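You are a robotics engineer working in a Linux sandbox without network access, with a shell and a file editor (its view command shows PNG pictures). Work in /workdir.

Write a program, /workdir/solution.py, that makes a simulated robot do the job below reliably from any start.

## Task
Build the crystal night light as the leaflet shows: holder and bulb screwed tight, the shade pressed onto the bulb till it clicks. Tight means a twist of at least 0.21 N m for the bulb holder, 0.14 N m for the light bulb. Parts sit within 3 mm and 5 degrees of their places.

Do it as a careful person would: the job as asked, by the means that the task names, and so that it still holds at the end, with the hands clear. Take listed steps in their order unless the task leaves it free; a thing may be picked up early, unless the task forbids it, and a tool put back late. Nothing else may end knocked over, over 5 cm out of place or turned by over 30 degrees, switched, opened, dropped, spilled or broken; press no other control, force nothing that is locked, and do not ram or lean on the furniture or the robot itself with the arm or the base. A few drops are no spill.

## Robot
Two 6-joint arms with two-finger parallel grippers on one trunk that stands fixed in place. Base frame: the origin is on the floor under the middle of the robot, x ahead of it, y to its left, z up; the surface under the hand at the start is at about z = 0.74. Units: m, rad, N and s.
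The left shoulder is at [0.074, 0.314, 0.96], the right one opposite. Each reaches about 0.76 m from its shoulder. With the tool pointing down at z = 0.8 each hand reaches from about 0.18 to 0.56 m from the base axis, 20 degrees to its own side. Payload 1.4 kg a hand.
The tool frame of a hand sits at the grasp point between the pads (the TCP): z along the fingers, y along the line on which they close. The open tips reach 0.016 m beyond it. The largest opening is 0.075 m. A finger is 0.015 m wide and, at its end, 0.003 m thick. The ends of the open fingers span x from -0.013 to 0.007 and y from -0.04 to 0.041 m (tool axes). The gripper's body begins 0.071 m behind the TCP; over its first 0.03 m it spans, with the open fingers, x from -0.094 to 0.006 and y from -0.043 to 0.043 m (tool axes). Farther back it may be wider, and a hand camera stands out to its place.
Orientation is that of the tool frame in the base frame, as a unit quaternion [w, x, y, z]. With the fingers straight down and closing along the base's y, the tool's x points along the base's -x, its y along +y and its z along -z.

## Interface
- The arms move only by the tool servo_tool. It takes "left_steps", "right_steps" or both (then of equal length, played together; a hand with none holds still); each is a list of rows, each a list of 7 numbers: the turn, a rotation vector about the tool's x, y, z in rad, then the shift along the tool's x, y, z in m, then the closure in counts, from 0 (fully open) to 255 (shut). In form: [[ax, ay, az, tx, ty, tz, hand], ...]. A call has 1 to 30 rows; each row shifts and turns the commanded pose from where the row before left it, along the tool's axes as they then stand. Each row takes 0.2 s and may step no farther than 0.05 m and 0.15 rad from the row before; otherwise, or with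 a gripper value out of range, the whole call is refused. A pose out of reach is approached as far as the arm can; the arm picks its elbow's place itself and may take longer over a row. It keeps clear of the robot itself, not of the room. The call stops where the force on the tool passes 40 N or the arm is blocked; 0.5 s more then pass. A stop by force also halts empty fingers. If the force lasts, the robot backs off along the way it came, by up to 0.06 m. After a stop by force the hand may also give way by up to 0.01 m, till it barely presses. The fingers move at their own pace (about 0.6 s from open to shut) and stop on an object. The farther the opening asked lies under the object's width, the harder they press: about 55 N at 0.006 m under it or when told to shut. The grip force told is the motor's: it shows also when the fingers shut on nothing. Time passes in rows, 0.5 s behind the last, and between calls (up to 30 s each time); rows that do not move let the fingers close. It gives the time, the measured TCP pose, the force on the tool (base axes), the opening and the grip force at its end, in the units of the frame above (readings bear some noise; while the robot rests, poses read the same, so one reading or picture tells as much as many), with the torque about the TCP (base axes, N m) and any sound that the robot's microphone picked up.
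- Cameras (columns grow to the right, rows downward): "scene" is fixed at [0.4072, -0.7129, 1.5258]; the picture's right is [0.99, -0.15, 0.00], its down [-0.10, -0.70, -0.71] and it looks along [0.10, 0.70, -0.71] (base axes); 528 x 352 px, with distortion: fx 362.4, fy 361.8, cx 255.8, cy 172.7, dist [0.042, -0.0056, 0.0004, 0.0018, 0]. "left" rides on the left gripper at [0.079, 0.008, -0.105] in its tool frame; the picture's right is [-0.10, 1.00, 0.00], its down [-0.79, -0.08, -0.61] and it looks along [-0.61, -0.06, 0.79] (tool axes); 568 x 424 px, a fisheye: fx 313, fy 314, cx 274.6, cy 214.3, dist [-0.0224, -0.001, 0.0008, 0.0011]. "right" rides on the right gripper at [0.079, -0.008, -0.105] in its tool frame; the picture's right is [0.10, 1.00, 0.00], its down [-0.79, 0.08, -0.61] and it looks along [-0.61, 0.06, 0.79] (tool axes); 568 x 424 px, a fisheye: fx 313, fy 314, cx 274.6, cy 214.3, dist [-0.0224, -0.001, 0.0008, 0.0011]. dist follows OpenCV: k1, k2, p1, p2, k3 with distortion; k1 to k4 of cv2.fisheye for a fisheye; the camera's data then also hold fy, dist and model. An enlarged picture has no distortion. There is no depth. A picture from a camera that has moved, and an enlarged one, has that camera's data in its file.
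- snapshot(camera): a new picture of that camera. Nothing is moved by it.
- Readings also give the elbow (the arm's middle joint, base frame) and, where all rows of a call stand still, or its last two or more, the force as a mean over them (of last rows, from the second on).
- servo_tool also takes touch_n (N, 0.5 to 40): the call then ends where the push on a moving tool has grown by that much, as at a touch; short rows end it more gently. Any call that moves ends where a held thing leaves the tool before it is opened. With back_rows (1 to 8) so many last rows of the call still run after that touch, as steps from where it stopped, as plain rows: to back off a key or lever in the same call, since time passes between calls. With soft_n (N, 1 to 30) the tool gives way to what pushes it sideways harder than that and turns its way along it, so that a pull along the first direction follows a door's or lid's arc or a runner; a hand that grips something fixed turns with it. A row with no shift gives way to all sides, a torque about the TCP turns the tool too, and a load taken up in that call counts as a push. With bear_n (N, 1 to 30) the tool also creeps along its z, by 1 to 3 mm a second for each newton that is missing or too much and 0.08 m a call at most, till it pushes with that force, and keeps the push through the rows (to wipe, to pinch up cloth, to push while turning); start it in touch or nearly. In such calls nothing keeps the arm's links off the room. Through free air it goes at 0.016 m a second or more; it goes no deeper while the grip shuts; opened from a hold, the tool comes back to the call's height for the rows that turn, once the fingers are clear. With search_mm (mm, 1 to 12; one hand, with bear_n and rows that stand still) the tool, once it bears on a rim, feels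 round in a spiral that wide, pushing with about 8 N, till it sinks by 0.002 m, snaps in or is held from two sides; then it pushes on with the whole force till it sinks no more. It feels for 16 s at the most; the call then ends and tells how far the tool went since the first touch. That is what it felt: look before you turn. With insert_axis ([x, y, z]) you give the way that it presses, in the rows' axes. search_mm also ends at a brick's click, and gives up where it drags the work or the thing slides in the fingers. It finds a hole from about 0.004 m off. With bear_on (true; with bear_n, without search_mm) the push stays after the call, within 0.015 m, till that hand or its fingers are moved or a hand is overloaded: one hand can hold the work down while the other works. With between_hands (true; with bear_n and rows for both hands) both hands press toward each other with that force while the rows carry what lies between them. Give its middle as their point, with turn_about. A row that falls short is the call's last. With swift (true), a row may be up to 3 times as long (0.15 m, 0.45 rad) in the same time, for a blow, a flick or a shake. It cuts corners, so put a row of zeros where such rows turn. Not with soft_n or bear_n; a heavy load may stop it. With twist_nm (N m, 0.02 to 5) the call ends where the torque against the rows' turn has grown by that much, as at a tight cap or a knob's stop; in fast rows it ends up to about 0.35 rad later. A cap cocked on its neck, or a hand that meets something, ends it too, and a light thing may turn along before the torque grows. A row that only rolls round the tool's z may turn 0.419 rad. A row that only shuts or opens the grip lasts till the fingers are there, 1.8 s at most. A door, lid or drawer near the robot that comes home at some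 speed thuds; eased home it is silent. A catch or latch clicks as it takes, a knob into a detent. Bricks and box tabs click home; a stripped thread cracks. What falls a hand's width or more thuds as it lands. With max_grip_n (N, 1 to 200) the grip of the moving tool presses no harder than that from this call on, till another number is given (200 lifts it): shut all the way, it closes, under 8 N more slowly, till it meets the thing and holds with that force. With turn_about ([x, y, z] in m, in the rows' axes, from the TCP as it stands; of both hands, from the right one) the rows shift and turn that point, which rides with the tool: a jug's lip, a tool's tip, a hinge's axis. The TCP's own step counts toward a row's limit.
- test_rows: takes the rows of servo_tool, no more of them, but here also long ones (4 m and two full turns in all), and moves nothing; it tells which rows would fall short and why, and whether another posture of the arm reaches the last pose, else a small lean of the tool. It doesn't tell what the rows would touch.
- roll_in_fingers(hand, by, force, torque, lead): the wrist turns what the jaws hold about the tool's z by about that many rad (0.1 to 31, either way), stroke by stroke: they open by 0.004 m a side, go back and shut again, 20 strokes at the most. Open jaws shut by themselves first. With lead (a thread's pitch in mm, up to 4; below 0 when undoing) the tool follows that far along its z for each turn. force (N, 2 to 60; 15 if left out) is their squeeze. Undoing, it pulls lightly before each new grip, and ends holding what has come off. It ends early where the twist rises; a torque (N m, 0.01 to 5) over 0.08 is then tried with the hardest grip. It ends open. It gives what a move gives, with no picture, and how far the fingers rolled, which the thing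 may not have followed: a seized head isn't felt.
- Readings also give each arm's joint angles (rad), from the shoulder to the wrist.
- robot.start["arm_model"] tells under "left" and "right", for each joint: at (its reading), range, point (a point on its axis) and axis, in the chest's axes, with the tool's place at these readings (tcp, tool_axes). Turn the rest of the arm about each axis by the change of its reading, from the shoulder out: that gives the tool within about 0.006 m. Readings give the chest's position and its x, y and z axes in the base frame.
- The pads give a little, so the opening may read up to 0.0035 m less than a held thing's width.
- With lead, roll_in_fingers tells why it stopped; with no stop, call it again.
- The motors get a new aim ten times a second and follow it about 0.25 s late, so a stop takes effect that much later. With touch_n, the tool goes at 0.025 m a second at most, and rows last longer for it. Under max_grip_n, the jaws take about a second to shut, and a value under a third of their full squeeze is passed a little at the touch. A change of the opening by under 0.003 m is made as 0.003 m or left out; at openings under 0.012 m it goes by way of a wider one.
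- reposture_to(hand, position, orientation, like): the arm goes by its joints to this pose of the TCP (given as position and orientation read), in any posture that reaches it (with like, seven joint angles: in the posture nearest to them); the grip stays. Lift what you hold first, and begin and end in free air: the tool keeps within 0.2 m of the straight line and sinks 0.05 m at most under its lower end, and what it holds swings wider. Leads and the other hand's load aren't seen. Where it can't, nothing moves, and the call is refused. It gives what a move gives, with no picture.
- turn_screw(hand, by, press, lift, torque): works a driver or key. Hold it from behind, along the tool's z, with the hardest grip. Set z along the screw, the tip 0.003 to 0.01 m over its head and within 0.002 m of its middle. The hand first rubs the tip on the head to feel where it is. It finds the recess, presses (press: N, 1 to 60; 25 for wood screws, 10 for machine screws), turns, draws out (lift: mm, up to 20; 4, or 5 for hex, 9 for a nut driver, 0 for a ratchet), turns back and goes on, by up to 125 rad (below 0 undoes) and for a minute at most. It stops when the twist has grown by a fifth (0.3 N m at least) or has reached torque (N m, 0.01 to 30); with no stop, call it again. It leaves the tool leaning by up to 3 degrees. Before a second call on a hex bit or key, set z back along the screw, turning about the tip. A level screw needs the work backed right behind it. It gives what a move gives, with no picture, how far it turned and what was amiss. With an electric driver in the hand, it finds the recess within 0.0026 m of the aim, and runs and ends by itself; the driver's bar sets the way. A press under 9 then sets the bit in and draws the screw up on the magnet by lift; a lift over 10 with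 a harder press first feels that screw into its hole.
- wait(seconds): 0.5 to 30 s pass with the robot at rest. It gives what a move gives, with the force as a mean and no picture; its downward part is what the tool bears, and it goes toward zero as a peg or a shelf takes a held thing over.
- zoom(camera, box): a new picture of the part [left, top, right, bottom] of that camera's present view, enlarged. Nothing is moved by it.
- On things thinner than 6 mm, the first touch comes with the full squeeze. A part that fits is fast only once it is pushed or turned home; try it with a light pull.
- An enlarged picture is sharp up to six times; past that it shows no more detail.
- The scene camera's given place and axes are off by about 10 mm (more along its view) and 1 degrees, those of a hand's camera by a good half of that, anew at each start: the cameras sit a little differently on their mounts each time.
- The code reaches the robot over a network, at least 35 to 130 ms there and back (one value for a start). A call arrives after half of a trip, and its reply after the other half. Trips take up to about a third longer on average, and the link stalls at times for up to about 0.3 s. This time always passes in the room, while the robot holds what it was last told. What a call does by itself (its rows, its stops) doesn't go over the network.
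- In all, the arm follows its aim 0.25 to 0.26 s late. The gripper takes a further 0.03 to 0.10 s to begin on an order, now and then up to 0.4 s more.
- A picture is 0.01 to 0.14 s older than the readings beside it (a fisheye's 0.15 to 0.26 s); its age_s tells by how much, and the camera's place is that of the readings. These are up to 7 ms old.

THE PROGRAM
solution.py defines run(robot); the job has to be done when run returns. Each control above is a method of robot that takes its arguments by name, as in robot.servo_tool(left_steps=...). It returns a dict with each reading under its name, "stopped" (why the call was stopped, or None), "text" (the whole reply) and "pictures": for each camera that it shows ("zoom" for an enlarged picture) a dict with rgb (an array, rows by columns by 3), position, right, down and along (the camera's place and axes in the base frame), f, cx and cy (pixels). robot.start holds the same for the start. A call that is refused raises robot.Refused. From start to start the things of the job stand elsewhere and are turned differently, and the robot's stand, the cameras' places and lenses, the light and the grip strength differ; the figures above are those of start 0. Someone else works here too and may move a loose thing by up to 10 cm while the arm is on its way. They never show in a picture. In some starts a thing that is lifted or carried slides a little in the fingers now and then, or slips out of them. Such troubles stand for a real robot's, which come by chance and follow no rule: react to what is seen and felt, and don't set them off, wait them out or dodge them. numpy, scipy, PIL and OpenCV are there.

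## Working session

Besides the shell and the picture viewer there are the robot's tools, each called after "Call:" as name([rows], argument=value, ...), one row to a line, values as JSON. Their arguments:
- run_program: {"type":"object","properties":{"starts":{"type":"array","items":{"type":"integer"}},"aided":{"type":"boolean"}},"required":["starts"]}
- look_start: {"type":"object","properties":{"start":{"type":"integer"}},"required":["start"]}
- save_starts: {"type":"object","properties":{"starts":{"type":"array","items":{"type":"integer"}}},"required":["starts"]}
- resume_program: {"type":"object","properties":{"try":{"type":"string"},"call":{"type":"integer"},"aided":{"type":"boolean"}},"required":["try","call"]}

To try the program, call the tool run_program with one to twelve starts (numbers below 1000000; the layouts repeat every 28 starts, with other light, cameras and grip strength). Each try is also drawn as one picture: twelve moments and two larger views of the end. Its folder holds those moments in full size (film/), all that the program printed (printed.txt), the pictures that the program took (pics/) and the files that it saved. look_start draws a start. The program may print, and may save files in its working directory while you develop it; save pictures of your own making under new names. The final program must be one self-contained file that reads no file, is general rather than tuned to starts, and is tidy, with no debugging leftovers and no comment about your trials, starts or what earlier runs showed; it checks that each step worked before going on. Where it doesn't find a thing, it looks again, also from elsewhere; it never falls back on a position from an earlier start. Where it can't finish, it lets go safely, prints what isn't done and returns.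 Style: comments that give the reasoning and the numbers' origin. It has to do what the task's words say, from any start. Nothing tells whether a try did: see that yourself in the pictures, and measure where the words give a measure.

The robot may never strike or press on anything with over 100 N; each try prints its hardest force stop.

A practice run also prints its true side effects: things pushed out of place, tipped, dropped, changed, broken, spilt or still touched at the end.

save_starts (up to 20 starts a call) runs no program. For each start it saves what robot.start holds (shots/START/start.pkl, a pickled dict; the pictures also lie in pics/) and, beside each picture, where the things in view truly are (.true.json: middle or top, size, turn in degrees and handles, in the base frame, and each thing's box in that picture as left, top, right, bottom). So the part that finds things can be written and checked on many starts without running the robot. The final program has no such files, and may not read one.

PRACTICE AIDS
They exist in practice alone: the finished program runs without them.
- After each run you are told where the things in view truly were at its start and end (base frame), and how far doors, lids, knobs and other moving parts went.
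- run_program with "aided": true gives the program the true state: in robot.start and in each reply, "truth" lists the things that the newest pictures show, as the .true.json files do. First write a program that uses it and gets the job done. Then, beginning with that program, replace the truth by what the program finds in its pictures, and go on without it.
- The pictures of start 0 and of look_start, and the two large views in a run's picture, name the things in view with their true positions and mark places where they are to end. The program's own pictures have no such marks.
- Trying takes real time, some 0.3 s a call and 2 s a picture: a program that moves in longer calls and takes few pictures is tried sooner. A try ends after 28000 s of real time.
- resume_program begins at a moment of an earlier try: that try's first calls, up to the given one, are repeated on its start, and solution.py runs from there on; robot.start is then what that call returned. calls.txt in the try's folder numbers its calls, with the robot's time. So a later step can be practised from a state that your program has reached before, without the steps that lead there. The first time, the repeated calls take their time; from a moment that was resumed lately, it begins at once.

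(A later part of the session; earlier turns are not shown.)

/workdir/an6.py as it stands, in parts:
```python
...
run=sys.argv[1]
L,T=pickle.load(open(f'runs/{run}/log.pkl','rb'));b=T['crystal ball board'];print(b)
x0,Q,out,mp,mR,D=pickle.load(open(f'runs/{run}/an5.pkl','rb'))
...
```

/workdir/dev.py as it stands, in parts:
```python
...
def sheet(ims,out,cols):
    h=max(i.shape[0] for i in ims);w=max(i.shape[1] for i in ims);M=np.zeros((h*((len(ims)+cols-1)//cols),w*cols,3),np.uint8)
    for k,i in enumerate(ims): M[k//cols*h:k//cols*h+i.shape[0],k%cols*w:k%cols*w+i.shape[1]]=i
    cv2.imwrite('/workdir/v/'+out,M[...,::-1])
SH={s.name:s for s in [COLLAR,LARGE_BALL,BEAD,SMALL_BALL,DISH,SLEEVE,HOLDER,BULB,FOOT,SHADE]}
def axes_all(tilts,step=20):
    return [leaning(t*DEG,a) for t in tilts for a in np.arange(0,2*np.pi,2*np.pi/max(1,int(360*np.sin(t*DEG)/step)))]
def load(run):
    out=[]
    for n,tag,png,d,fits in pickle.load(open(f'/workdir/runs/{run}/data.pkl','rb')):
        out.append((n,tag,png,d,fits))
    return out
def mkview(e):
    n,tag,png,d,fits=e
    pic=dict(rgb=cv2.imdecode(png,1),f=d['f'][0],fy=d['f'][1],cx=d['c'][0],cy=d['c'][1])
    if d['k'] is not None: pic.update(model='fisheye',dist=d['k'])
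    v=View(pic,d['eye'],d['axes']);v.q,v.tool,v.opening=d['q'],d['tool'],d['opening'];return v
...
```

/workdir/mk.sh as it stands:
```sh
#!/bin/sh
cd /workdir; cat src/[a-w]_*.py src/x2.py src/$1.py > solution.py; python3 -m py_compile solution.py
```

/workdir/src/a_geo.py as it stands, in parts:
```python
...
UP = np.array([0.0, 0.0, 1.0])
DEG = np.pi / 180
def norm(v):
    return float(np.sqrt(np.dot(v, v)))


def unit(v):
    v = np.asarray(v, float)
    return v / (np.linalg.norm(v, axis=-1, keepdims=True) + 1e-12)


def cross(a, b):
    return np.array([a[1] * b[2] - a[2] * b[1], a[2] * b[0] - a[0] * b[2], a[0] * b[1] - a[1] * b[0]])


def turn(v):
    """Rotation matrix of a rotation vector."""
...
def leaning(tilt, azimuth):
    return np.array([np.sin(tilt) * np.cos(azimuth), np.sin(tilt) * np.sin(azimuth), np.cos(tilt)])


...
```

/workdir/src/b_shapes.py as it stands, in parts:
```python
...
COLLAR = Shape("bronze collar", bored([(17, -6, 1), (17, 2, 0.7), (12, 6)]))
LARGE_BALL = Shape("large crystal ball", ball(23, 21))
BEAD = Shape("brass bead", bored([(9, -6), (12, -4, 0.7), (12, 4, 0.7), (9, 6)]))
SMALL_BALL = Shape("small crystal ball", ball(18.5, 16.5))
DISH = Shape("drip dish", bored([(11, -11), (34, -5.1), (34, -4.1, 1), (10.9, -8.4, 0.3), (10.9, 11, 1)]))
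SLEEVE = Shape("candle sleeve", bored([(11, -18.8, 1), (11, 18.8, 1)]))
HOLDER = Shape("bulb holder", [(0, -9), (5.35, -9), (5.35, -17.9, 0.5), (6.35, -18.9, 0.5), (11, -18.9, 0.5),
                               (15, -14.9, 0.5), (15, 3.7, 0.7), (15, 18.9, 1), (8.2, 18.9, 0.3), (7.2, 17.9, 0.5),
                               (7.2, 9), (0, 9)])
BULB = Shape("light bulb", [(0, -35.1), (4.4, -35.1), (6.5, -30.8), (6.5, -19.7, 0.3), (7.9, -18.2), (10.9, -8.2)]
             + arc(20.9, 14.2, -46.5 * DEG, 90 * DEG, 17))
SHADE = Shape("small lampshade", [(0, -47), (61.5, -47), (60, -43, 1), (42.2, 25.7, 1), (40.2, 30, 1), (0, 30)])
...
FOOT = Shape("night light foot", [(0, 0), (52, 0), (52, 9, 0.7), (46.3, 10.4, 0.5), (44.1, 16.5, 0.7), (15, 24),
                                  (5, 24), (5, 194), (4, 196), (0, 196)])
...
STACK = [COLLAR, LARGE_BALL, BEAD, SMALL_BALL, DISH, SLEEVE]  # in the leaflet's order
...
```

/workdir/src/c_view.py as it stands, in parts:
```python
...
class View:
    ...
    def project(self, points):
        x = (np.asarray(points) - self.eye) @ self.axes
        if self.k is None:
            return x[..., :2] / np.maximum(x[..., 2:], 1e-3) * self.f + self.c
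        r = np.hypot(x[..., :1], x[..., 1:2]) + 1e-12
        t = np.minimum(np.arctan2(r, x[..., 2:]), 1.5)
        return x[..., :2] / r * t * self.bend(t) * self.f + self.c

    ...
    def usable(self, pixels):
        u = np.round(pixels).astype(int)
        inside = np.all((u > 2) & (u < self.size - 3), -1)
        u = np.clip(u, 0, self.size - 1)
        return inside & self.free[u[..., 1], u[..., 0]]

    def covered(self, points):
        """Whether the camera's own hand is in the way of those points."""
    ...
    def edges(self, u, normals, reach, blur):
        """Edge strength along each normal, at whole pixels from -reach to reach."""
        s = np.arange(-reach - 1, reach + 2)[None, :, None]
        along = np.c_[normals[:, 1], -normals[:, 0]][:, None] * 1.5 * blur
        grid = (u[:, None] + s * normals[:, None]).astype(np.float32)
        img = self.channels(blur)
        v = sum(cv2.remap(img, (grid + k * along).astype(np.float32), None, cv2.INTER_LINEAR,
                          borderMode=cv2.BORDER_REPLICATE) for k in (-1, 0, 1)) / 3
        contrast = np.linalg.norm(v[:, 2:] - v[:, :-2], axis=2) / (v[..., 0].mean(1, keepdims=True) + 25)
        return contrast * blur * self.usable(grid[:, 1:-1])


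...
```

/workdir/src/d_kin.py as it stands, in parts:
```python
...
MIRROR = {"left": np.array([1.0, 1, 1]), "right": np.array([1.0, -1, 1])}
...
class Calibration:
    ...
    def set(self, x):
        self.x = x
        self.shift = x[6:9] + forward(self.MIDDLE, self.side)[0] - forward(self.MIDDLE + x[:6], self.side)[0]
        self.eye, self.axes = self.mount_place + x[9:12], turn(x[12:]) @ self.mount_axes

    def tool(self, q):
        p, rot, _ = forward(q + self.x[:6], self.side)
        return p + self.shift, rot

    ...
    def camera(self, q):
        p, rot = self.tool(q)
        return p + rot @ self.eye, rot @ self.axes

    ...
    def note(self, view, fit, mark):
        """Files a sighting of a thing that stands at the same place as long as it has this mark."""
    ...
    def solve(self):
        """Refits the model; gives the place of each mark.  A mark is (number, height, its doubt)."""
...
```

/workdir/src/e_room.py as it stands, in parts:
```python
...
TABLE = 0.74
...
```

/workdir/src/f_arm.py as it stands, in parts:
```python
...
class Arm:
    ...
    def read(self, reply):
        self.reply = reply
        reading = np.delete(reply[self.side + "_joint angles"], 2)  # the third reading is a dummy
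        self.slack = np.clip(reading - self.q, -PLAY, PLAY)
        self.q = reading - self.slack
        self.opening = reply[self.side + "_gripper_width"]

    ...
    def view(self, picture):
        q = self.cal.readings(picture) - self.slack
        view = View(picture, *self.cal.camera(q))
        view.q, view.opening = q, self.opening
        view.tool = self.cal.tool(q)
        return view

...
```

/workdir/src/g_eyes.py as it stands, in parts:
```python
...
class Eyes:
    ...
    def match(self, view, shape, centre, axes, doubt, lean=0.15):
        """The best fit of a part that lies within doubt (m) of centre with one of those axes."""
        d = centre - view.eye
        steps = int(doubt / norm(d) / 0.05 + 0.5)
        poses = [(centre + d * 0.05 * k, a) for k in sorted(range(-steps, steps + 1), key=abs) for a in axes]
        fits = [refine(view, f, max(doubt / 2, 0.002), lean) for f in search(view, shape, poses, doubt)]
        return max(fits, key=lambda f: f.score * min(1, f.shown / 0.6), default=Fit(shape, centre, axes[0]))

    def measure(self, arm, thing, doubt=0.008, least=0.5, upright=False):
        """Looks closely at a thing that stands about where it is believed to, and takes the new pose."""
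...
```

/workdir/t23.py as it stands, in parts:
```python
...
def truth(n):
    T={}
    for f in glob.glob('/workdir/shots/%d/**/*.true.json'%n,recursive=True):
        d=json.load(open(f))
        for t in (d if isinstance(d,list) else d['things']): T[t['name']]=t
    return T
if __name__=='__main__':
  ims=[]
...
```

View /workdir/v/a.png

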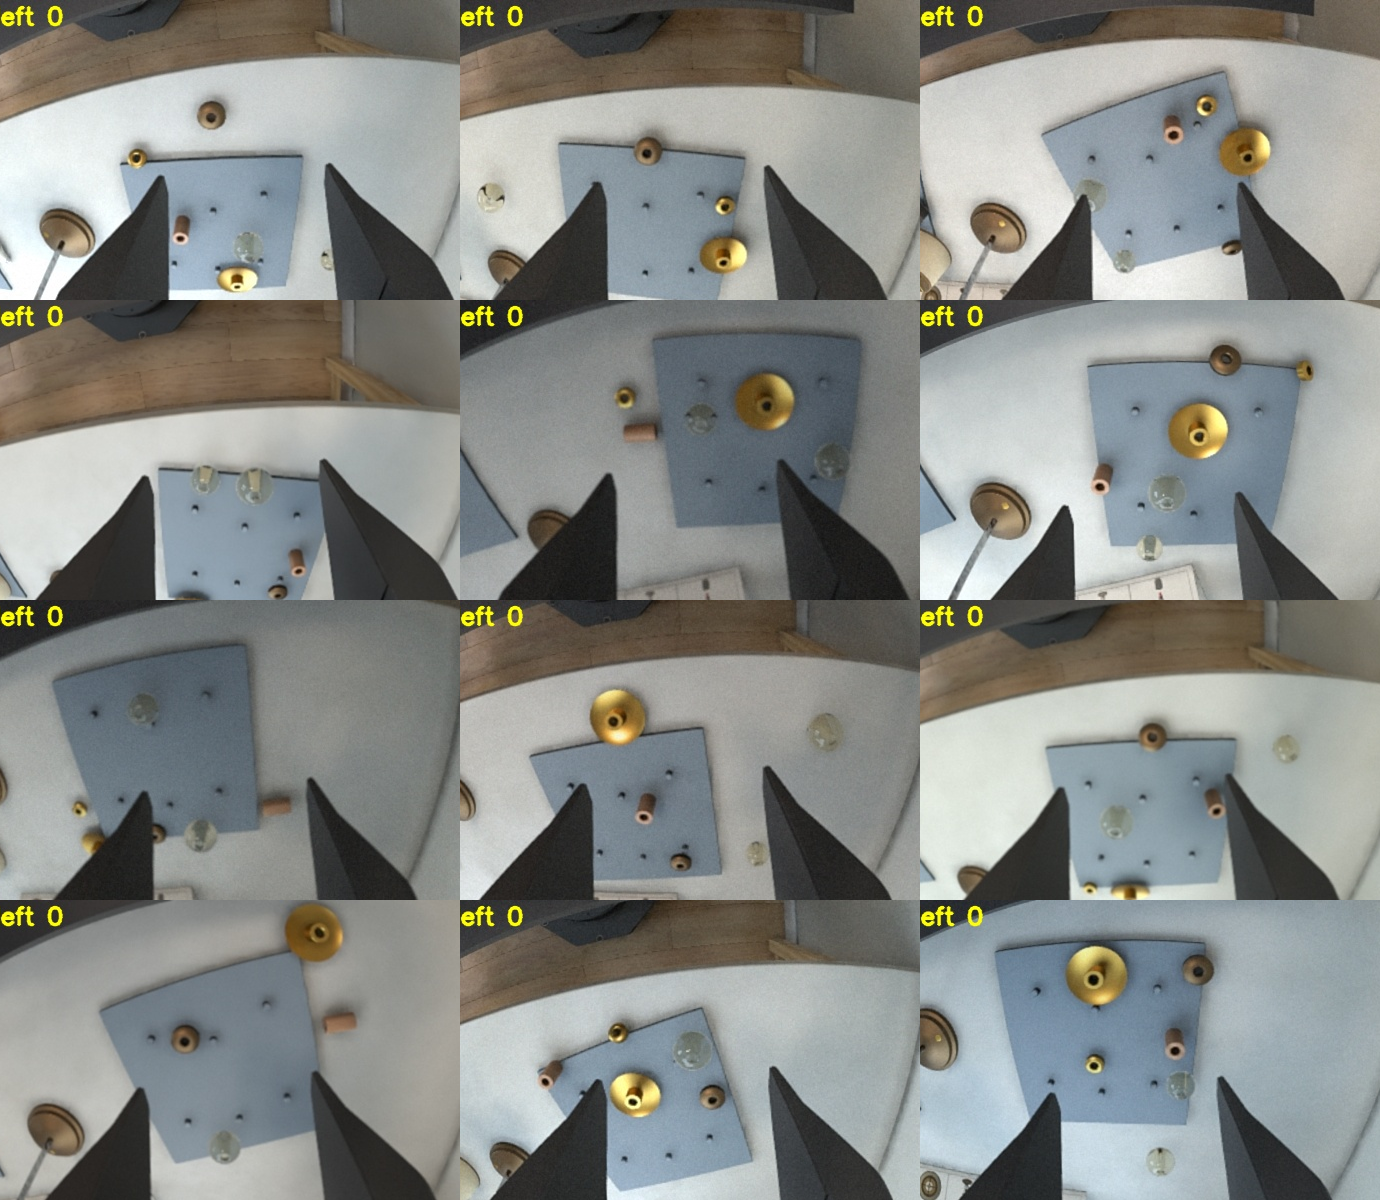

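View /workdir/v/b.png

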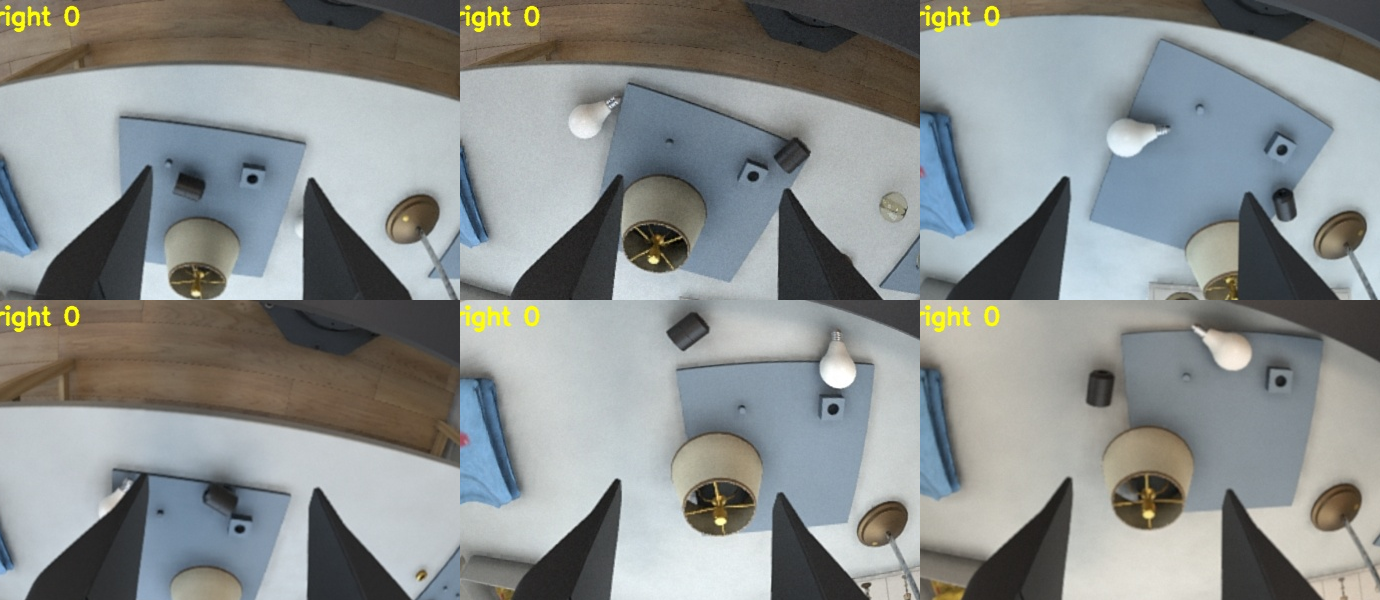

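```bash
cd /workdir; cat > t24.py <<'E'
from dev import *
def dataset(run):
    T={t['name']:t for t in pickle.load(open(f'runs/{run}/truth.pkl','rb'))}
    C=pickle.load(open(f'runs/{run}/cal.pkl','rb'));D=load(run);out={}
    for side,c in zip(('left','right'),C):
        cal=Calibration(side,c[0],c[1]);cal.tips=c[2]
        out[side]=(cal,[mkview(e) for e in D if e[1].startswith(side)])
    return T,out
def repose(cal,v): v.eye,v.axes=cal.camera(v.q);v.tool=cal.tool(v.q)
if __name__=='__main__':
  E=Eyes.__new__(Eyes);res={}
  for run in sorted(os.path.basename(d) for d in glob.glob('runs/036*')):
    T,A=dataset(run);res[run]={}
    print(run,[(T[n]['size'][:2]) for n in T if 'board' in n],[t['centre'][0] for n,t in T.items() if 'shirt' in n])
    for side,(cal,V) in A.items():
        for it in range(2):
          cal.sightings=[];cal.plumbs=[]
          for i,v in enumerate(V):
            repose(cal,v)
            for k,(n,t) in enumerate(T.items()):
                if n not in SH or t['tilt']>4 and 'ball' not in n and n not in(HOLDER.name,BULB.name):continue
                s=SH[n];c=np.array(t['centre']);c[2]=TABLE if s is FOOT else c[2]
                if not v.usable(v.project(c)) or v.covered(c) or norm(c-v.eye)>.55:continue
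                f=E.match(v,s,c,axes_all([t['tilt']],20) if s in(HOLDER,BULB) else [UP],.035 if it==0 and i<2 else .012)
                if f.score>.55 and f.shown>.7: cal.note(v,f,(k,c[2],.001))
            if cal.sightings: P=cal.solve();
        names=list(T);d=np.array([P[m]-T[names[m[0]]]['centre'] for m in P])[:,:2]
        print(side,len(cal.sightings),d.mean(0)*1000,d.std(0)*1000);res[run][side]=(cal.x,d.mean(0))
  pickle.dump(res,open('v/cal036.pkl','wb'))
E
time python3 t24.py
```

```text
036_start28 [[0.24, 0.26]] []
left 22 [-4.71 -2.16] [2.26 1.  ]
right 14 [-0.82 -3.15] [1.78 0.44]
036_start29 [[0.24, 0.26], [0.24, 0.26]] []
left 23 [ 1.69 -3.81] [0.96 1.37]
right 15 [2.88 0.3 ] [5.36 3.13]
036_start30 [[0.24, 0.26], [0.24, 0.26]] [0.425]
left 21 [ 0.65 -0.41] [0.88 0.42]
right 9 [-0.01  3.34] [0.8  1.99]
036_start31 [[0.24, 0.26], [0.24, 0.26]] []
left 20 [-2.92  2.33] [0.48 0.92]
right 13 [1.42 2.78] [1.24 3.56]
036_start32 [[0.24, 0.26], [0.24, 0.26]] [0.375]
left 16 [-4.92  2.26] [2.06 2.26]
right 11 [-0.58  3.27] [1.52 3.66]
036_start34 [[0.24, 0.26], [0.24, 0.26]] []
left 21 [-0.19 -0.47] [0.45 1.39]
right 11 [-3.8   1.57] [0.78 1.01]
036_start37 [[0.24, 0.26], [0.24, 0.26]] [0.375]
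left 14 [-0.88 -4.32] [0.34 1.07]
right 16 [-1.6   2.24] [0.83 2.49]
036_start38 [[0.24, 0.26], [0.24, 0.26]] []
left 20 [-0.72 -5.17] [2.36 2.89]
right 14 [-1.79  0.11] [2.09 0.68]
036_start40 [[0.24, 0.26], [0.24, 0.26]] [0.475]
left 14 [ 2.85 -0.93] [3.13 1.98]
right 13 [-3.13 -2.2 ] [1.84 0.93]
036_start44 [[0.24, 0.26], [0.24, 0.26]] [0.375]
left 15 [ 3.75 -5.25] [1.63 3.83]
right 13 [0.63 3.94] [0.35 1.79]
036_start45 [[0.24, 0.26], [0.24, 0.26]] []
left 22 [-2.92 -0.38] [0.4  1.06]
right 8 [ 0.01 -0.55] [1.08 1.93]
036_start46 [[0.24, 0.26], [0.24, 0.26]] []
left 25 [-3.9  -0.48] [0.66 0.97]
right 12 [0.52 5.05] [0.65 2.2 ]
real	1m14.175s
user	1m14.182s
sys	0m0.156s
```

```bash
cd /workdir; cat > t25.py <<'E'
from t24 import *
res=pickle.load(open('v/cal036.pkl','rb'))
def sample(v,pts):
    u=v.project(pts);ok=v.usable(u)&~v.covered(pts)
    for d in ([.012,0,0],[0,.012,0],[0,-.012,0],[-.012,0,0]): ok&=~v.covered(pts+d)
    im=cv2.remap(v.rgb,u.astype(np.float32),None,cv2.INTER_LINEAR);im[~ok]=np.nan;return im
ims=[];col={}
import warnings;warnings.simplefilter('ignore')
for run in res:
    T,A=dataset(run)
    for side,(cal,V) in A.items():
        x,off=res[run][side];cal.set(x)
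        for v in V: repose(cal,v)
        b=T.get('crystal ball board' if side=='left' else 'lampshade board')
        g=np.stack(np.meshgrid(np.arange(.2,.7,.004),np.arange(-.1,.55,.004)*MIRROR[side][1],indexing='ij'),-1);g=np.dstack([g,0*g[...,0]+.74])
        for v in V:
            im=sample(v,g).reshape(-1,3);im=im[~np.isnan(im[:,0])];s=im.sum(1);white=np.median(im[(s>np.quantile(s,.6))],0)
            for n,t in T.items():
                if n in SH or t is b:
                    c=np.array(t['centre'])+np.r_[off,0];r=SH[n].radius*.8 if n in SH else .11
                    if n==FOOT.name:c[2]=.755
                    a=np.random.rand(400)*6.3;p=c+(np.sqrt(np.random.rand(400))*r)[:,None]*np.c_[np.cos(a),np.sin(a),0*a]
                    w=sample(v,p[None])[0]
                    if np.isnan(w).mean()<.1 and norm(c-v.eye)<.55:
                        m=np.log(np.nanmedian(w,0)/white);col.setdefault(n,[]).append([m.mean(),m[0]-m[2],m[1]-(m[0]+m[2])/2])
        if b:
            u=np.stack(np.meshgrid(np.arange(-.135,.135,.0012),np.arange(-.135,.135,.0012)),-1);u=np.dstack([u,0*u[...,0]])
            pts=u@turn(UP*b['yaw']*DEG).T+np.r_[np.array(b['centre'][:2])+off,.75]
            ims.append((side,np.nan_to_num(np.nanmedian([sample(v,pts) for v in V],0)).astype(np.uint8)))
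for n,c in col.items(): print(n,len(c),np.quantile(c,[.02,.5,.98],axis=0).T.round(2).tolist())
sheet([i for s,i in sorted(ims,key=lambda x:x[0])],'a.png',6)
E
python3 t25.py
```

```text
night light foot 55 [[-1.09, -0.8, -0.67], [0.29, 0.47, 0.57], [-0.0, 0.03, 0.07]]
bronze collar 43 [[-1.38, -0.99, -0.75], [0.38, 0.49, 0.61], [0.02, 0.04, 0.06]]
large crystal ball 43 [[-0.66, -0.52, -0.17], [-0.05, -0.01, 0.18], [0.03, 0.04, 0.05]]
brass bead 47 [[-1.2, -0.75, -0.41], [0.58, 0.85, 1.03], [0.13, 0.22, 0.26]]
drip dish 41 [[-1.23, -0.64, -0.19], [0.5, 0.99, 1.3], [0.14, 0.25, 0.34]]
candle sleeve 44 [[-1.1, -0.7, -0.22], [0.34, 0.46, 0.54], [-0.04, -0.02, -0.01]]
small crystal ball 40 [[-0.67, -0.48, -0.08], [-0.04, 0.04, 0.18], [0.03, 0.04, 0.06]]
bulb holder 39 [[-1.45, -1.22, -1.03], [-0.08, 0.05, 0.14], [-0.03, -0.01, -0.01]]
small lampshade 43 [[-1.29, -0.89, -0.45], [0.16, 0.44, 0.6], [0.01, 0.07, 0.13]]
light bulb 34 [[-0.25, 0.04, 0.26], [-0.0, 0.05, 0.14], [-0.01, -0.0, 0.01]]
lampshade board 31 [[-0.54, -0.44, -0.29], [-0.25, -0.16, -0.04], [-0.01, 0.01, 0.03]]
crystal ball board 30 [[-0.5, -0.37, -0.26], [-0.25, -0.19, -0.15], [-0.01, 0.0, 0.01]]
```

View /workdir/v/a.png

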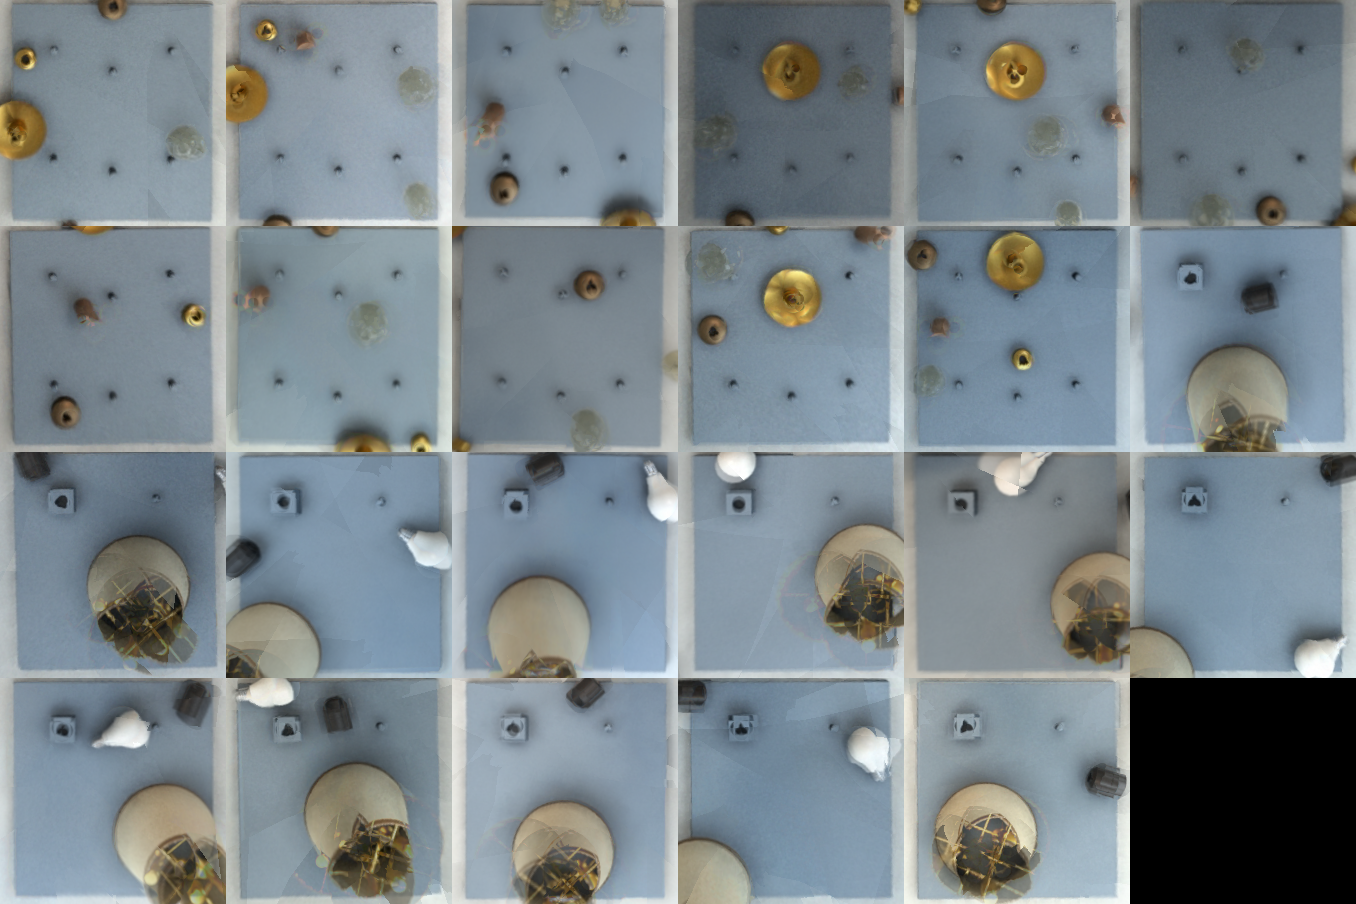

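```bash
cd /workdir
cat > src/ga_map.py <<'E'
# ----------------------------------------------------------------------------------------------
# The table seen from above: where each part may be, the boards and the table's edge
# ----------------------------------------------------------------------------------------------
CELL = 0.002
GRID = np.stack(np.meshgrid(np.arange(0.15, 0.8, CELL), np.arange(-0.68, 0.68, CELL), [0.0], indexing="ij"), -1)[:, :, 0]


class Looks:
    """How a part shows from above: its size (m), its colour against the table's as the logarithms
    of brightness, red over blue and excess of green, the mix of these in which it stands out, and
    the tilts (degrees) at which it comes to rest on a level top or over a board's edge."""

    def __init__(self, size, colour, mix, tilts):
        self.size, self.colour, self.mix, self.tilts = size, np.array(colour), np.array(mix, np.float32), tilts


WARM, DARK, BRIGHT = (0, 1, 3), (-1, 0, 0), (1, 1, 0)
LOOKS = {  # large things first, since a small one's likeness can be found in them
    SHADE: Looks(0.062, (-0.8, 0.4, 0.07), WARM, (0,)),
    FOOT: Looks(0.052, (-0.8, 0.47, 0.03), WARM, (0,)),
    DISH: Looks(0.034, (-0.65, 0.95, 0.25), WARM, (0, 18, 150)),
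    BULB: Looks(0.022, (0.05, 0.05, 0.0), BRIGHT, (70,)),
    LARGE_BALL: Looks(0.023, (-0.45, 0.05, 0.04), WARM, (0,)),
    SMALL_BALL: Looks(0.019, (-0.45, 0.05, 0.04), WARM, (0,)),
    HOLDER: Looks(0.02, (-1.2, 0.05, -0.01), DARK, (0, 90, 180)),
    COLLAR: Looks(0.017, (-1.0, 0.49, 0.04), WARM, (0, 22, 90, 180)),
    SLEEVE: Looks(0.017, (-0.7, 0.45, -0.02), WARM, (0, 90)),
    BEAD: Looks(0.012, (-0.75, 0.85, 0.22), WARM, (0, 40, 90)),
}


def tilted(tilts, step):
    """Axes at those tilts (degrees) in all directions, about step degrees apart."""
    return [leaning(t * DEG, a) for t in tilts
            for a in np.linspace(0, 2 * np.pi, max(1, int(360 * np.sin(t * DEG) / step)), endpoint=False)]


def top_view(view, height):
    """The picture's colours laid on the level plane at that height; NaN where it isn't seen."""
    points = GRID + height * UP
    u = view.project(points)
    seen = view.usable(u) & ~view.covered(points) & (unit(view.eye - points)[..., 2] > 0.42)
    seen = cv2.erode(seen.astype(np.uint8), np.ones((7, 7))) > 0
    r, g, b = cv2.split(np.log(cv2.remap(cv2.GaussianBlur(view.rgb, (0, 0), 0.8), u.astype(np.float32), None, cv2.INTER_LINEAR) + 4))
    colours = np.dstack([(r + g + b) / 3, r - b, g - (r + b) / 2])
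    # The bare table is the brightest wide surface.
    middle = colours[seen & (np.abs(GRID[..., 0] - 0.42) < 0.2) & (np.abs(GRID[..., 1]) < 0.55)]
    colours -= np.median(middle[middle[:, 0] > np.quantile(middle[:, 0], 0.7)], 0)
    return np.where(seen[..., None], colours, np.nan)


def smoothed(image, width):
    """Local mean that leaves out NaN; NaN where too little is known."""
    known = np.isfinite(image).astype(np.float32)
    weight = cv2.GaussianBlur(known, (0, 0), width / CELL)
    return np.where(weight > 0.7, cv2.GaussianBlur(np.nan_to_num(image), (0, 0), width / CELL) / (weight + 1e-6), np.nan)


def blobs(view, shape, top):
    """Places where something of a part's size and colour stands out from all round it, best first."""
    looks = LOOKS[shape]
    colours = smoothed(top, looks.size * 0.4)
    inside, around = colours @ looks.mix, smoothed(top @ looks.mix, 0.003)
    ring = [np.roll(around, np.round(1.4 * looks.size / CELL * leaning(np.pi / 2, a)[:2]).astype(int), (0, 1))
            for a in np.arange(12) * 30 * DEG]
    # A neighbour or a finger may take up a quarter of the ring.
    contrast = np.nan_to_num(inside - np.sort(np.nan_to_num(ring, nan=9), 0)[-4], nan=-1)
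    # The bounds are about one and a half times the spread that each part shows in different light.
    contrast[np.any(np.abs(colours - looks.colour) > [0.6, 0.22, 0.035] + np.abs(looks.colour) * [0, 0.35, 0.5], -1)] = -1
    width = int(looks.size / CELL) * 2 + 1
    peaks = (contrast == cv2.dilate(contrast, np.ones((width, width)))) & (contrast > 0.06)
    return GRID[peaks][np.argsort(-contrast[peaks])] + (TABLE + 0.02) * UP, np.sort(contrast[peaks])[::-1]
E
cat > t26.py <<'E'
from t24 import *
res=pickle.load(open('v/cal036.pkl','rb'))
import collections
st=collections.defaultdict(list);t0=time.time()
for run in res:
    T,A=dataset(run)
    for side,(cal,V) in A.items():
        x,off=res[run][side];cal.set(x)
        found=collections.Counter()
        for i,v in enumerate(V):
            repose(cal,v);top=top_view(v,TABLE+.02)
            for s in LOOKS:
                if s.name not in T or (s in STACK)!=(side=='left') and s is not FOOT: continue
                c=np.array(T[s.name]['centre']);c[2]=.76 if s is FOOT else c[2]
                P,C=blobs(v,s,top)
                ring=c+s.radius*1.2*np.array([leaning(np.pi/2,a) for a in np.arange(8)*np.pi/4])
                vis=v.usable(v.project(ring)).all() and not v.covered(ring).any() and unit(v.eye-c)[2]>.5
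                d=[norm(cross(unit(p-v.eye),c-v.eye)) for p in P];k=[i for i,x in enumerate(d) if x<max(.012,s.radius*.7)]
                if k: found[s]+=1
                if vis: st[s.name].append((k[0] if k else -1,len(P),C[k[0]] if k else 0,d[k[0]] if k else 0))
                if vis and not k: print('miss',run,side,i,s.name,end='; ')
        print(run,side,list(found.values()))
for n,a in st.items():
    a=np.array(a);print(n,len(a),'ranks',np.bincount(a[:,0].astype(int)+1),'n',a[:,1].mean().round(1),'contrast',np.quantile(a[a[:,0]>=0,2],[0,.1,.5]),'d',np.quantile(a[:,3],[.5,.9,1])*1000)
print(time.time()-t0)
E
python3 t26.py
```

```text
Traceback (most recent call last):
  File "/workdir/t26.py", line 11, in <module>
    repose(cal,v);top=top_view(v,TABLE+.02)
                      ^^^^^^^^
NameError: name 'top_view' is not defined
```

```bash
cd /workdir; sed -i 's/\[a-w\]_\*/[a-w]*_*/' dev.py mk.sh; sed -i 's/^cd \/workdir;/export LC_ALL=C; cd \/workdir;/' mk.sh; python3 t26.py
```

```text
miss 036_start28 left 0 candle sleeve; miss 036_start28 left 3 candle sleeve; 036_start28 left [3, 5, 4, 3, 4, 3, 2]
miss 036_start28 right 3 bulb holder; 036_start28 right [5, 3, 3, 4]
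036_start29 left [5, 4, 3, 5, 2, 3, 4]
miss 036_start29 right 0 light bulb; 036_start29 right [5, 3, 2, 1]
036_start30 left [4, 3, 5, 4, 3, 3, 4]
miss 036_start30 right 0 bulb holder; miss 036_start30 right 4 bulb holder; 036_start30 right [4, 3, 3, 2]
036_start31 left [4, 4, 4, 4, 4, 2, 2]
miss 036_start31 right 1 light bulb; miss 036_start31 right 2 light bulb; miss 036_start31 right 3 bulb holder; 036_start31 right [4, 3, 2, 1]
036_start32 left [3, 1, 3, 3, 2, 3, 3]
miss 036_start32 right 0 light bulb; 036_start32 right [5, 4, 3]
miss 036_start34 left 1 small crystal ball; 036_start34 left [4, 3, 4, 4, 3, 5, 2]
miss 036_start34 right 0 light bulb; miss 036_start34 right 0 bulb holder; 036_start34 right [4, 4, 2, 1]
miss 036_start37 left 4 large crystal ball; 036_start37 left [2, 3, 1, 4, 4, 3, 4]
miss 036_start37 right 0 bulb holder; 036_start37 right [4, 4, 2, 1]
miss 036_start38 left 3 candle sleeve; 036_start38 left [3, 2, 1, 5, 5, 4, 3]
miss 036_start38 right 0 bulb holder; miss 036_start38 right 2 light bulb; 036_start38 right [4, 3, 3, 1]
miss 036_start40 left 0 candle sleeve; 036_start40 left [5, 5, 1, 3, 3, 2, 3]
miss 036_start40 right 0 bulb holder; miss 036_start40 right 3 bulb holder; 036_start40 right [5, 3, 2, 1]
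036_start44 left [4, 3, 4, 3, 2, 4, 3]
miss 036_start44 right 0 light bulb; miss 036_start44 right 2 bulb holder; 036_start44 right [5, 3, 2, 1]
036_start45 left [5, 3, 5, 4, 4, 3, 2]
miss 036_start45 right 3 bulb holder; 036_start45 right [4, 3, 2, 2]
036_start46 left [3, 3, 5, 4, 3, 3, 5]
miss 036_start46 right 0 light bulb; miss 036_start46 right 1 bulb holder; miss 036_start46 right 2 bulb holder; 036_start46 right [5, 4, 1]
drip dish 34 ranks [ 0 34] n 1.0 contrast [1.33 1.53 1.76] d [ 6.   11.14 17.14]
large crystal ball 40 ranks [ 1  2  6 15  9  6  0  1] n 9.4 contrast [0.11 0.21 0.26] d [ 5.87 11.18 13.71]
bronze collar 42 ranks [ 0 23 18  1] n 7.5 contrast [0.48 0.51 0.62] d [4.64 7.   8.29]
candle sleeve 46 ranks [ 4 20 14  4  2  2] n 7.1 contrast [0.27 0.31 0.42] d [ 6.8   9.99 11.34]
brass bead 38 ranks [ 0 34  3  1] n 3.6 contrast [0.83 0.92 1.17] d [3.77 6.94 8.87]
night light foot 51 ranks [ 0 31 17  2  1] n 3.9 contrast [0.47 0.53 0.56] d [18.36 22.31 27.11]
small crystal ball 36 ranks [1 0 7 8 6 9 2 0 0 3] n 8.8 contrast [0.1  0.19 0.25] d [ 5.22 11.32 12.03]
small lampshade 28 ranks [ 0 23  3  2] n 3.7 contrast [0.44 0.46 0.65] d [14.14 19.87 23.23]
bulb holder 37 ranks [13 20  3  1] n 8.7 contrast [0.54 0.59 0.73] d [ 3.93 10.19 10.77]
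light bulb 29 ranks [ 8 14  5  2] n 6.8 contrast [0.17 0.21 0.36] d [ 8.34 12.57 13.86]
31.618560552597046
```

```bash
cd /workdir; cat > t27.py <<'E'
from t24 import *
res=pickle.load(open('v/cal036.pkl','rb'))
ims=[]
for run,side,i,shapes in [('036_start30','right',0,[HOLDER,BULB]),('036_start34','right',0,[HOLDER,BULB]),('036_start46','right',1,[HOLDER,BULB]),('036_start28','left',0,[SLEEVE,SMALL_BALL]),('036_start34','left',1,[SLEEVE,SMALL_BALL]),('036_start37','left',4,[SLEEVE,LARGE_BALL])]:
    T,A=dataset(run);cal,V=A[side];cal.set(res[run][side][0]);v=V[i];repose(cal,v);top=top_view(v,TABLE+.02)
    m=top[...,0];r=m+top[...,1]/2-top[...,2]/3;b=r-top[...,1];g=m+top[...,2]*2/3
    im=np.nan_to_num(np.clip(np.exp(np.dstack([r,g,b]))*200,0,255),nan=0).astype(np.uint8);im[np.isnan(m)]=(60,0,60)
    for s,col in zip(shapes,[(255,0,0),(0,200,0)]):
        for p,c in zip(*blobs(v,s,top)):
            u=(int((p[1]+.68)/CELL),int((p[0]-.15)/CELL));cv2.circle(im,u,12,col,1);cv2.putText(im,'%.2f'%c,(u[0]+10,u[1]-8),0,.35,col,1)
    ims.append(im)
sheet(ims,'a.png',2)
E
python3 t27.py
```

```text
(no output)
```

View /workdir/v/a.png

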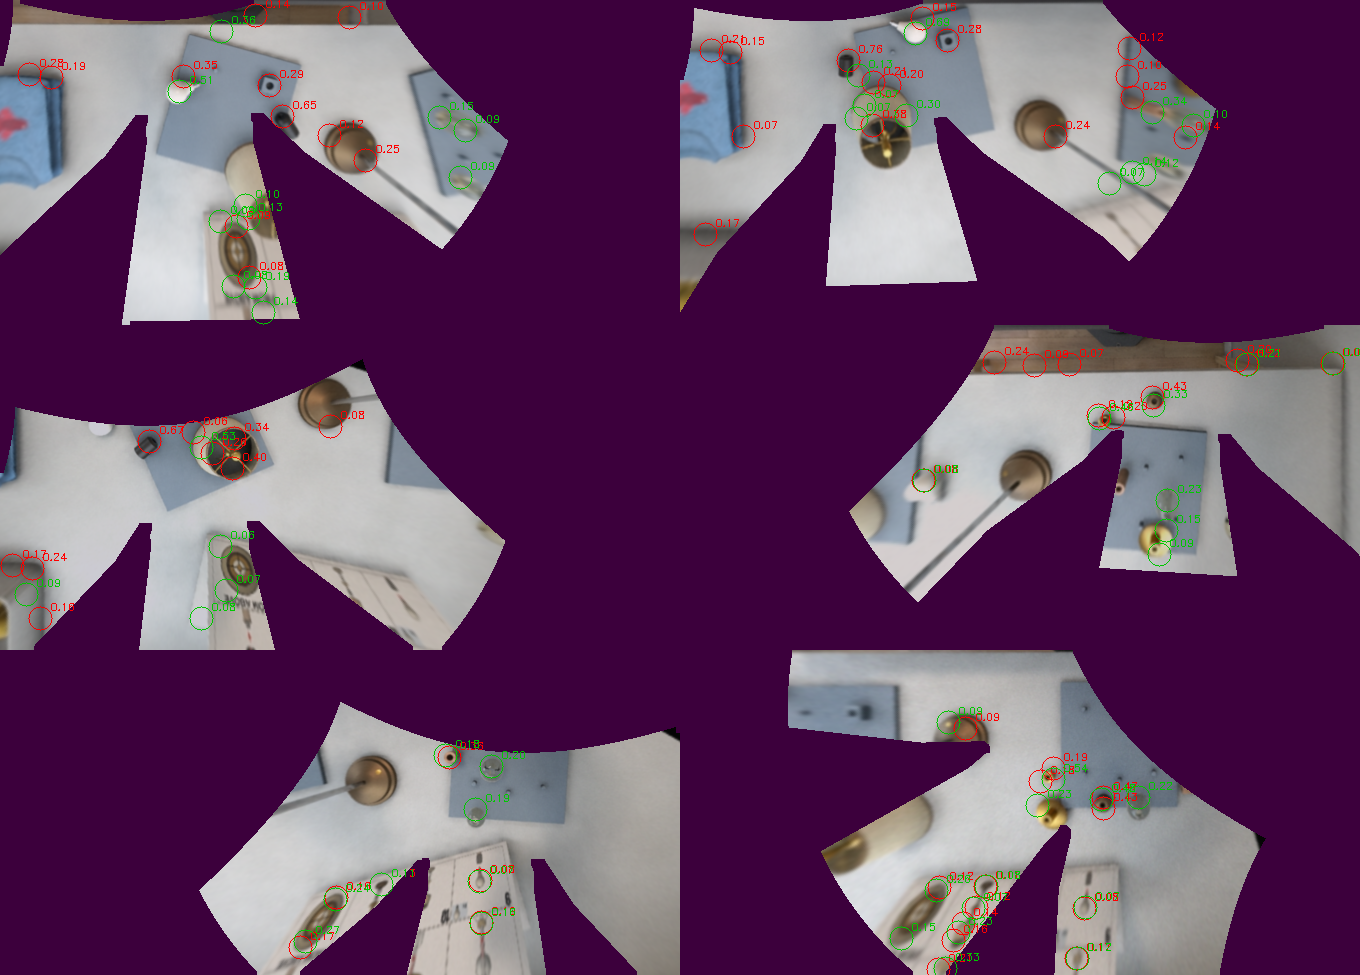

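```bash
cd /workdir; python3 - <<'E'
s=open('src/ga_map.py').read()
s=s[:s.index('def blobs')]+'''def blobs(shape, top):
    """Places where something of a part's size and colour stands out from all round it, best first."""
    looks = LOOKS[shape]
    signal = top @ looks.mix
    inside, width = np.nan_to_num(smoothed(signal, 0.5 * looks.size), nan=-9), int(looks.size / CELL) * 2 + 1
    found = []
    for i, k in np.argwhere((inside == cv2.dilate(inside, np.ones((width, width)))) & (inside > -9)):
        near = np.s_[max(i - width, 0):i + width, max(k - width, 0):k + width]
        out = np.linalg.norm(GRID[near] - GRID[i, k], axis=2) / looks.size + 0 * signal[near]
        disc, ring = out < 0.9, (out > 1.3) & (out < 1.7)
        if ring.sum() > 20:
            # The part may fill only half the disc, and a neighbour a quarter of the ring.
            colour = np.median(top[near][disc & (signal[near] >= np.median(signal[near][disc]))], 0)
            found.append((GRID[i, k] + (TABLE + 0.02) * UP, colour @ looks.mix - np.quantile(signal[near][ring], 0.75), colour))
    return found
'''
open('src/ga_map.py','w').write(s)
E
cat > t26.py <<'E'
from t24 import *
res=pickle.load(open('v/cal036.pkl','rb'))
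import collections
st=collections.defaultdict(list);fa=collections.defaultdict(list);t0=time.time();nv=collections.Counter()
for run in res:
    T,A=dataset(run)
    for side,(cal,V) in A.items():
        x,off=res[run][side];cal.set(x)
        for i,v in enumerate(V):
            repose(cal,v);top=top_view(v,TABLE+.02)
            for s in LOOKS:
                if s.name not in T or (s in STACK)!=(side=='left') and s is not FOOT: continue
                c=np.array(T[s.name]['centre']);c[2]=.76 if s is FOOT else c[2]
                B=[b for b in blobs(s,top) if b[1]>.03];nv[s.name]+=1
                ring=c+s.radius*1.2*np.array([leaning(np.pi/2,a) for a in np.arange(8)*np.pi/4])
                vis=v.usable(v.project(ring)).all() and not v.covered(ring).any() and unit(v.eye-c)[2]>.5
                d=[norm(cross(unit(b[0]-v.eye),c-v.eye)) for b in B];k=[i for i,x in enumerate(d) if x<max(.014,s.radius*.8)]
                if vis and k: st[s.name].append([d[k[0]],B[k[0]][1],*B[k[0]][2]])
                fa[s.name]+=[[b[1],*b[2]] for i,b in enumerate(B) if i not in k]
                if vis and not k: print('miss',run[-2:],side,i,s.name,end='; ')
for n,a in st.items():
    a=np.array(a);f=np.array(fa[n]);lo,hi=a.min(0),a.max(0);m=(hi-lo)*.25+[0,0,.1,.05,.01]
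    print('\n',n,len(a),'d',np.quantile(a[:,0],[.5,1])*1000,'contrast',np.quantile(a[:,1],[0,.1,.5]),'col',np.c_[lo,hi][2:].round(2).tolist(),'false/view %.1f'%(((f[:,0]>.6*lo[1])&np.all((f[:,1:]>(lo-m)[2:])&(f[:,1:]<(hi+m)[2:]),1)).sum()/nv[n]),end='')
print(time.time()-t0)
E
python3 t26.py
```

```text
miss 29 right 0 light bulb; miss 30 left 2 candle sleeve; miss 30 right 2 light bulb; miss 31 left 1 small crystal ball; miss 31 right 1 light bulb; miss 31 right 2 light bulb; miss 31 right 3 light bulb; miss 34 right 0 light bulb; miss 34 right 3 light bulb; miss 38 right 2 light bulb; miss 40 right 0 bulb holder; miss 44 right 0 light bulb; miss 44 right 4 light bulb; miss 45 right 2 light bulb; miss 46 right 0 light bulb; miss 46 right 1 bulb holder; miss 46 right 2 bulb holder; 
 drip dish 34 d [ 5.5  11.64] contrast [1.05 1.26 1.78] col [[-1.45, -0.52], [0.61, 1.52], [0.14, 0.39]] false/view 0.1
 large crystal ball 40 d [ 4.1  17.88] contrast [0.1 0.2 0.3] col [[-0.79, -0.23], [0.01, 0.23], [0.03, 0.06]] false/view 1.6
 bronze collar 42 d [4.02 8.29] contrast [0.62 0.66 0.72] col [[-1.42, -0.79], [0.49, 0.63], [0.03, 0.05]] false/view 0.2
 candle sleeve 45 d [ 5.58 11.93] contrast [0.29 0.37 0.42] col [[-1.23, -0.34], [0.38, 0.55], [-0.03, -0.01]] false/view 0.2
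 brass bead 38 d [3.48 9.95] contrast [1.06 1.3  1.57] col [[-1.23, -0.52], [0.63, 1.01], [0.17, 0.27]] false/view 0.1
 night light foot 51 d [16.25 23.5 ] contrast [0.55 0.61 0.66] col [[-1.19, -0.78], [0.44, 0.64], [0.03, 0.05]] false/view 0.4
 small crystal ball 35 d [ 3.47 13.17] contrast [0.14 0.2  0.3 ] col [[-0.77, -0.1], [-0.0, 0.21], [0.04, 0.06]] false/view 1.4
 small lampshade 28 d [16.   23.13] contrast [0.4  0.53 0.64] col [[-1.23, -0.82], [0.31, 0.51], [0.05, 0.12]] false/view 1.7
 bulb holder 34 d [ 8.2  12.86] contrast [0.65 0.75 0.94] col [[-1.89, -1.26], [-0.11, 0.16], [-0.02, 0.01]] false/view 0.8
 light bulb 17 d [ 9.54 15.99] contrast [0.17 0.2  0.33] col [[0.1, 0.23], [-0.01, 0.1], [-0.02, -0.0]] false/view 0.315.246305465698242
```

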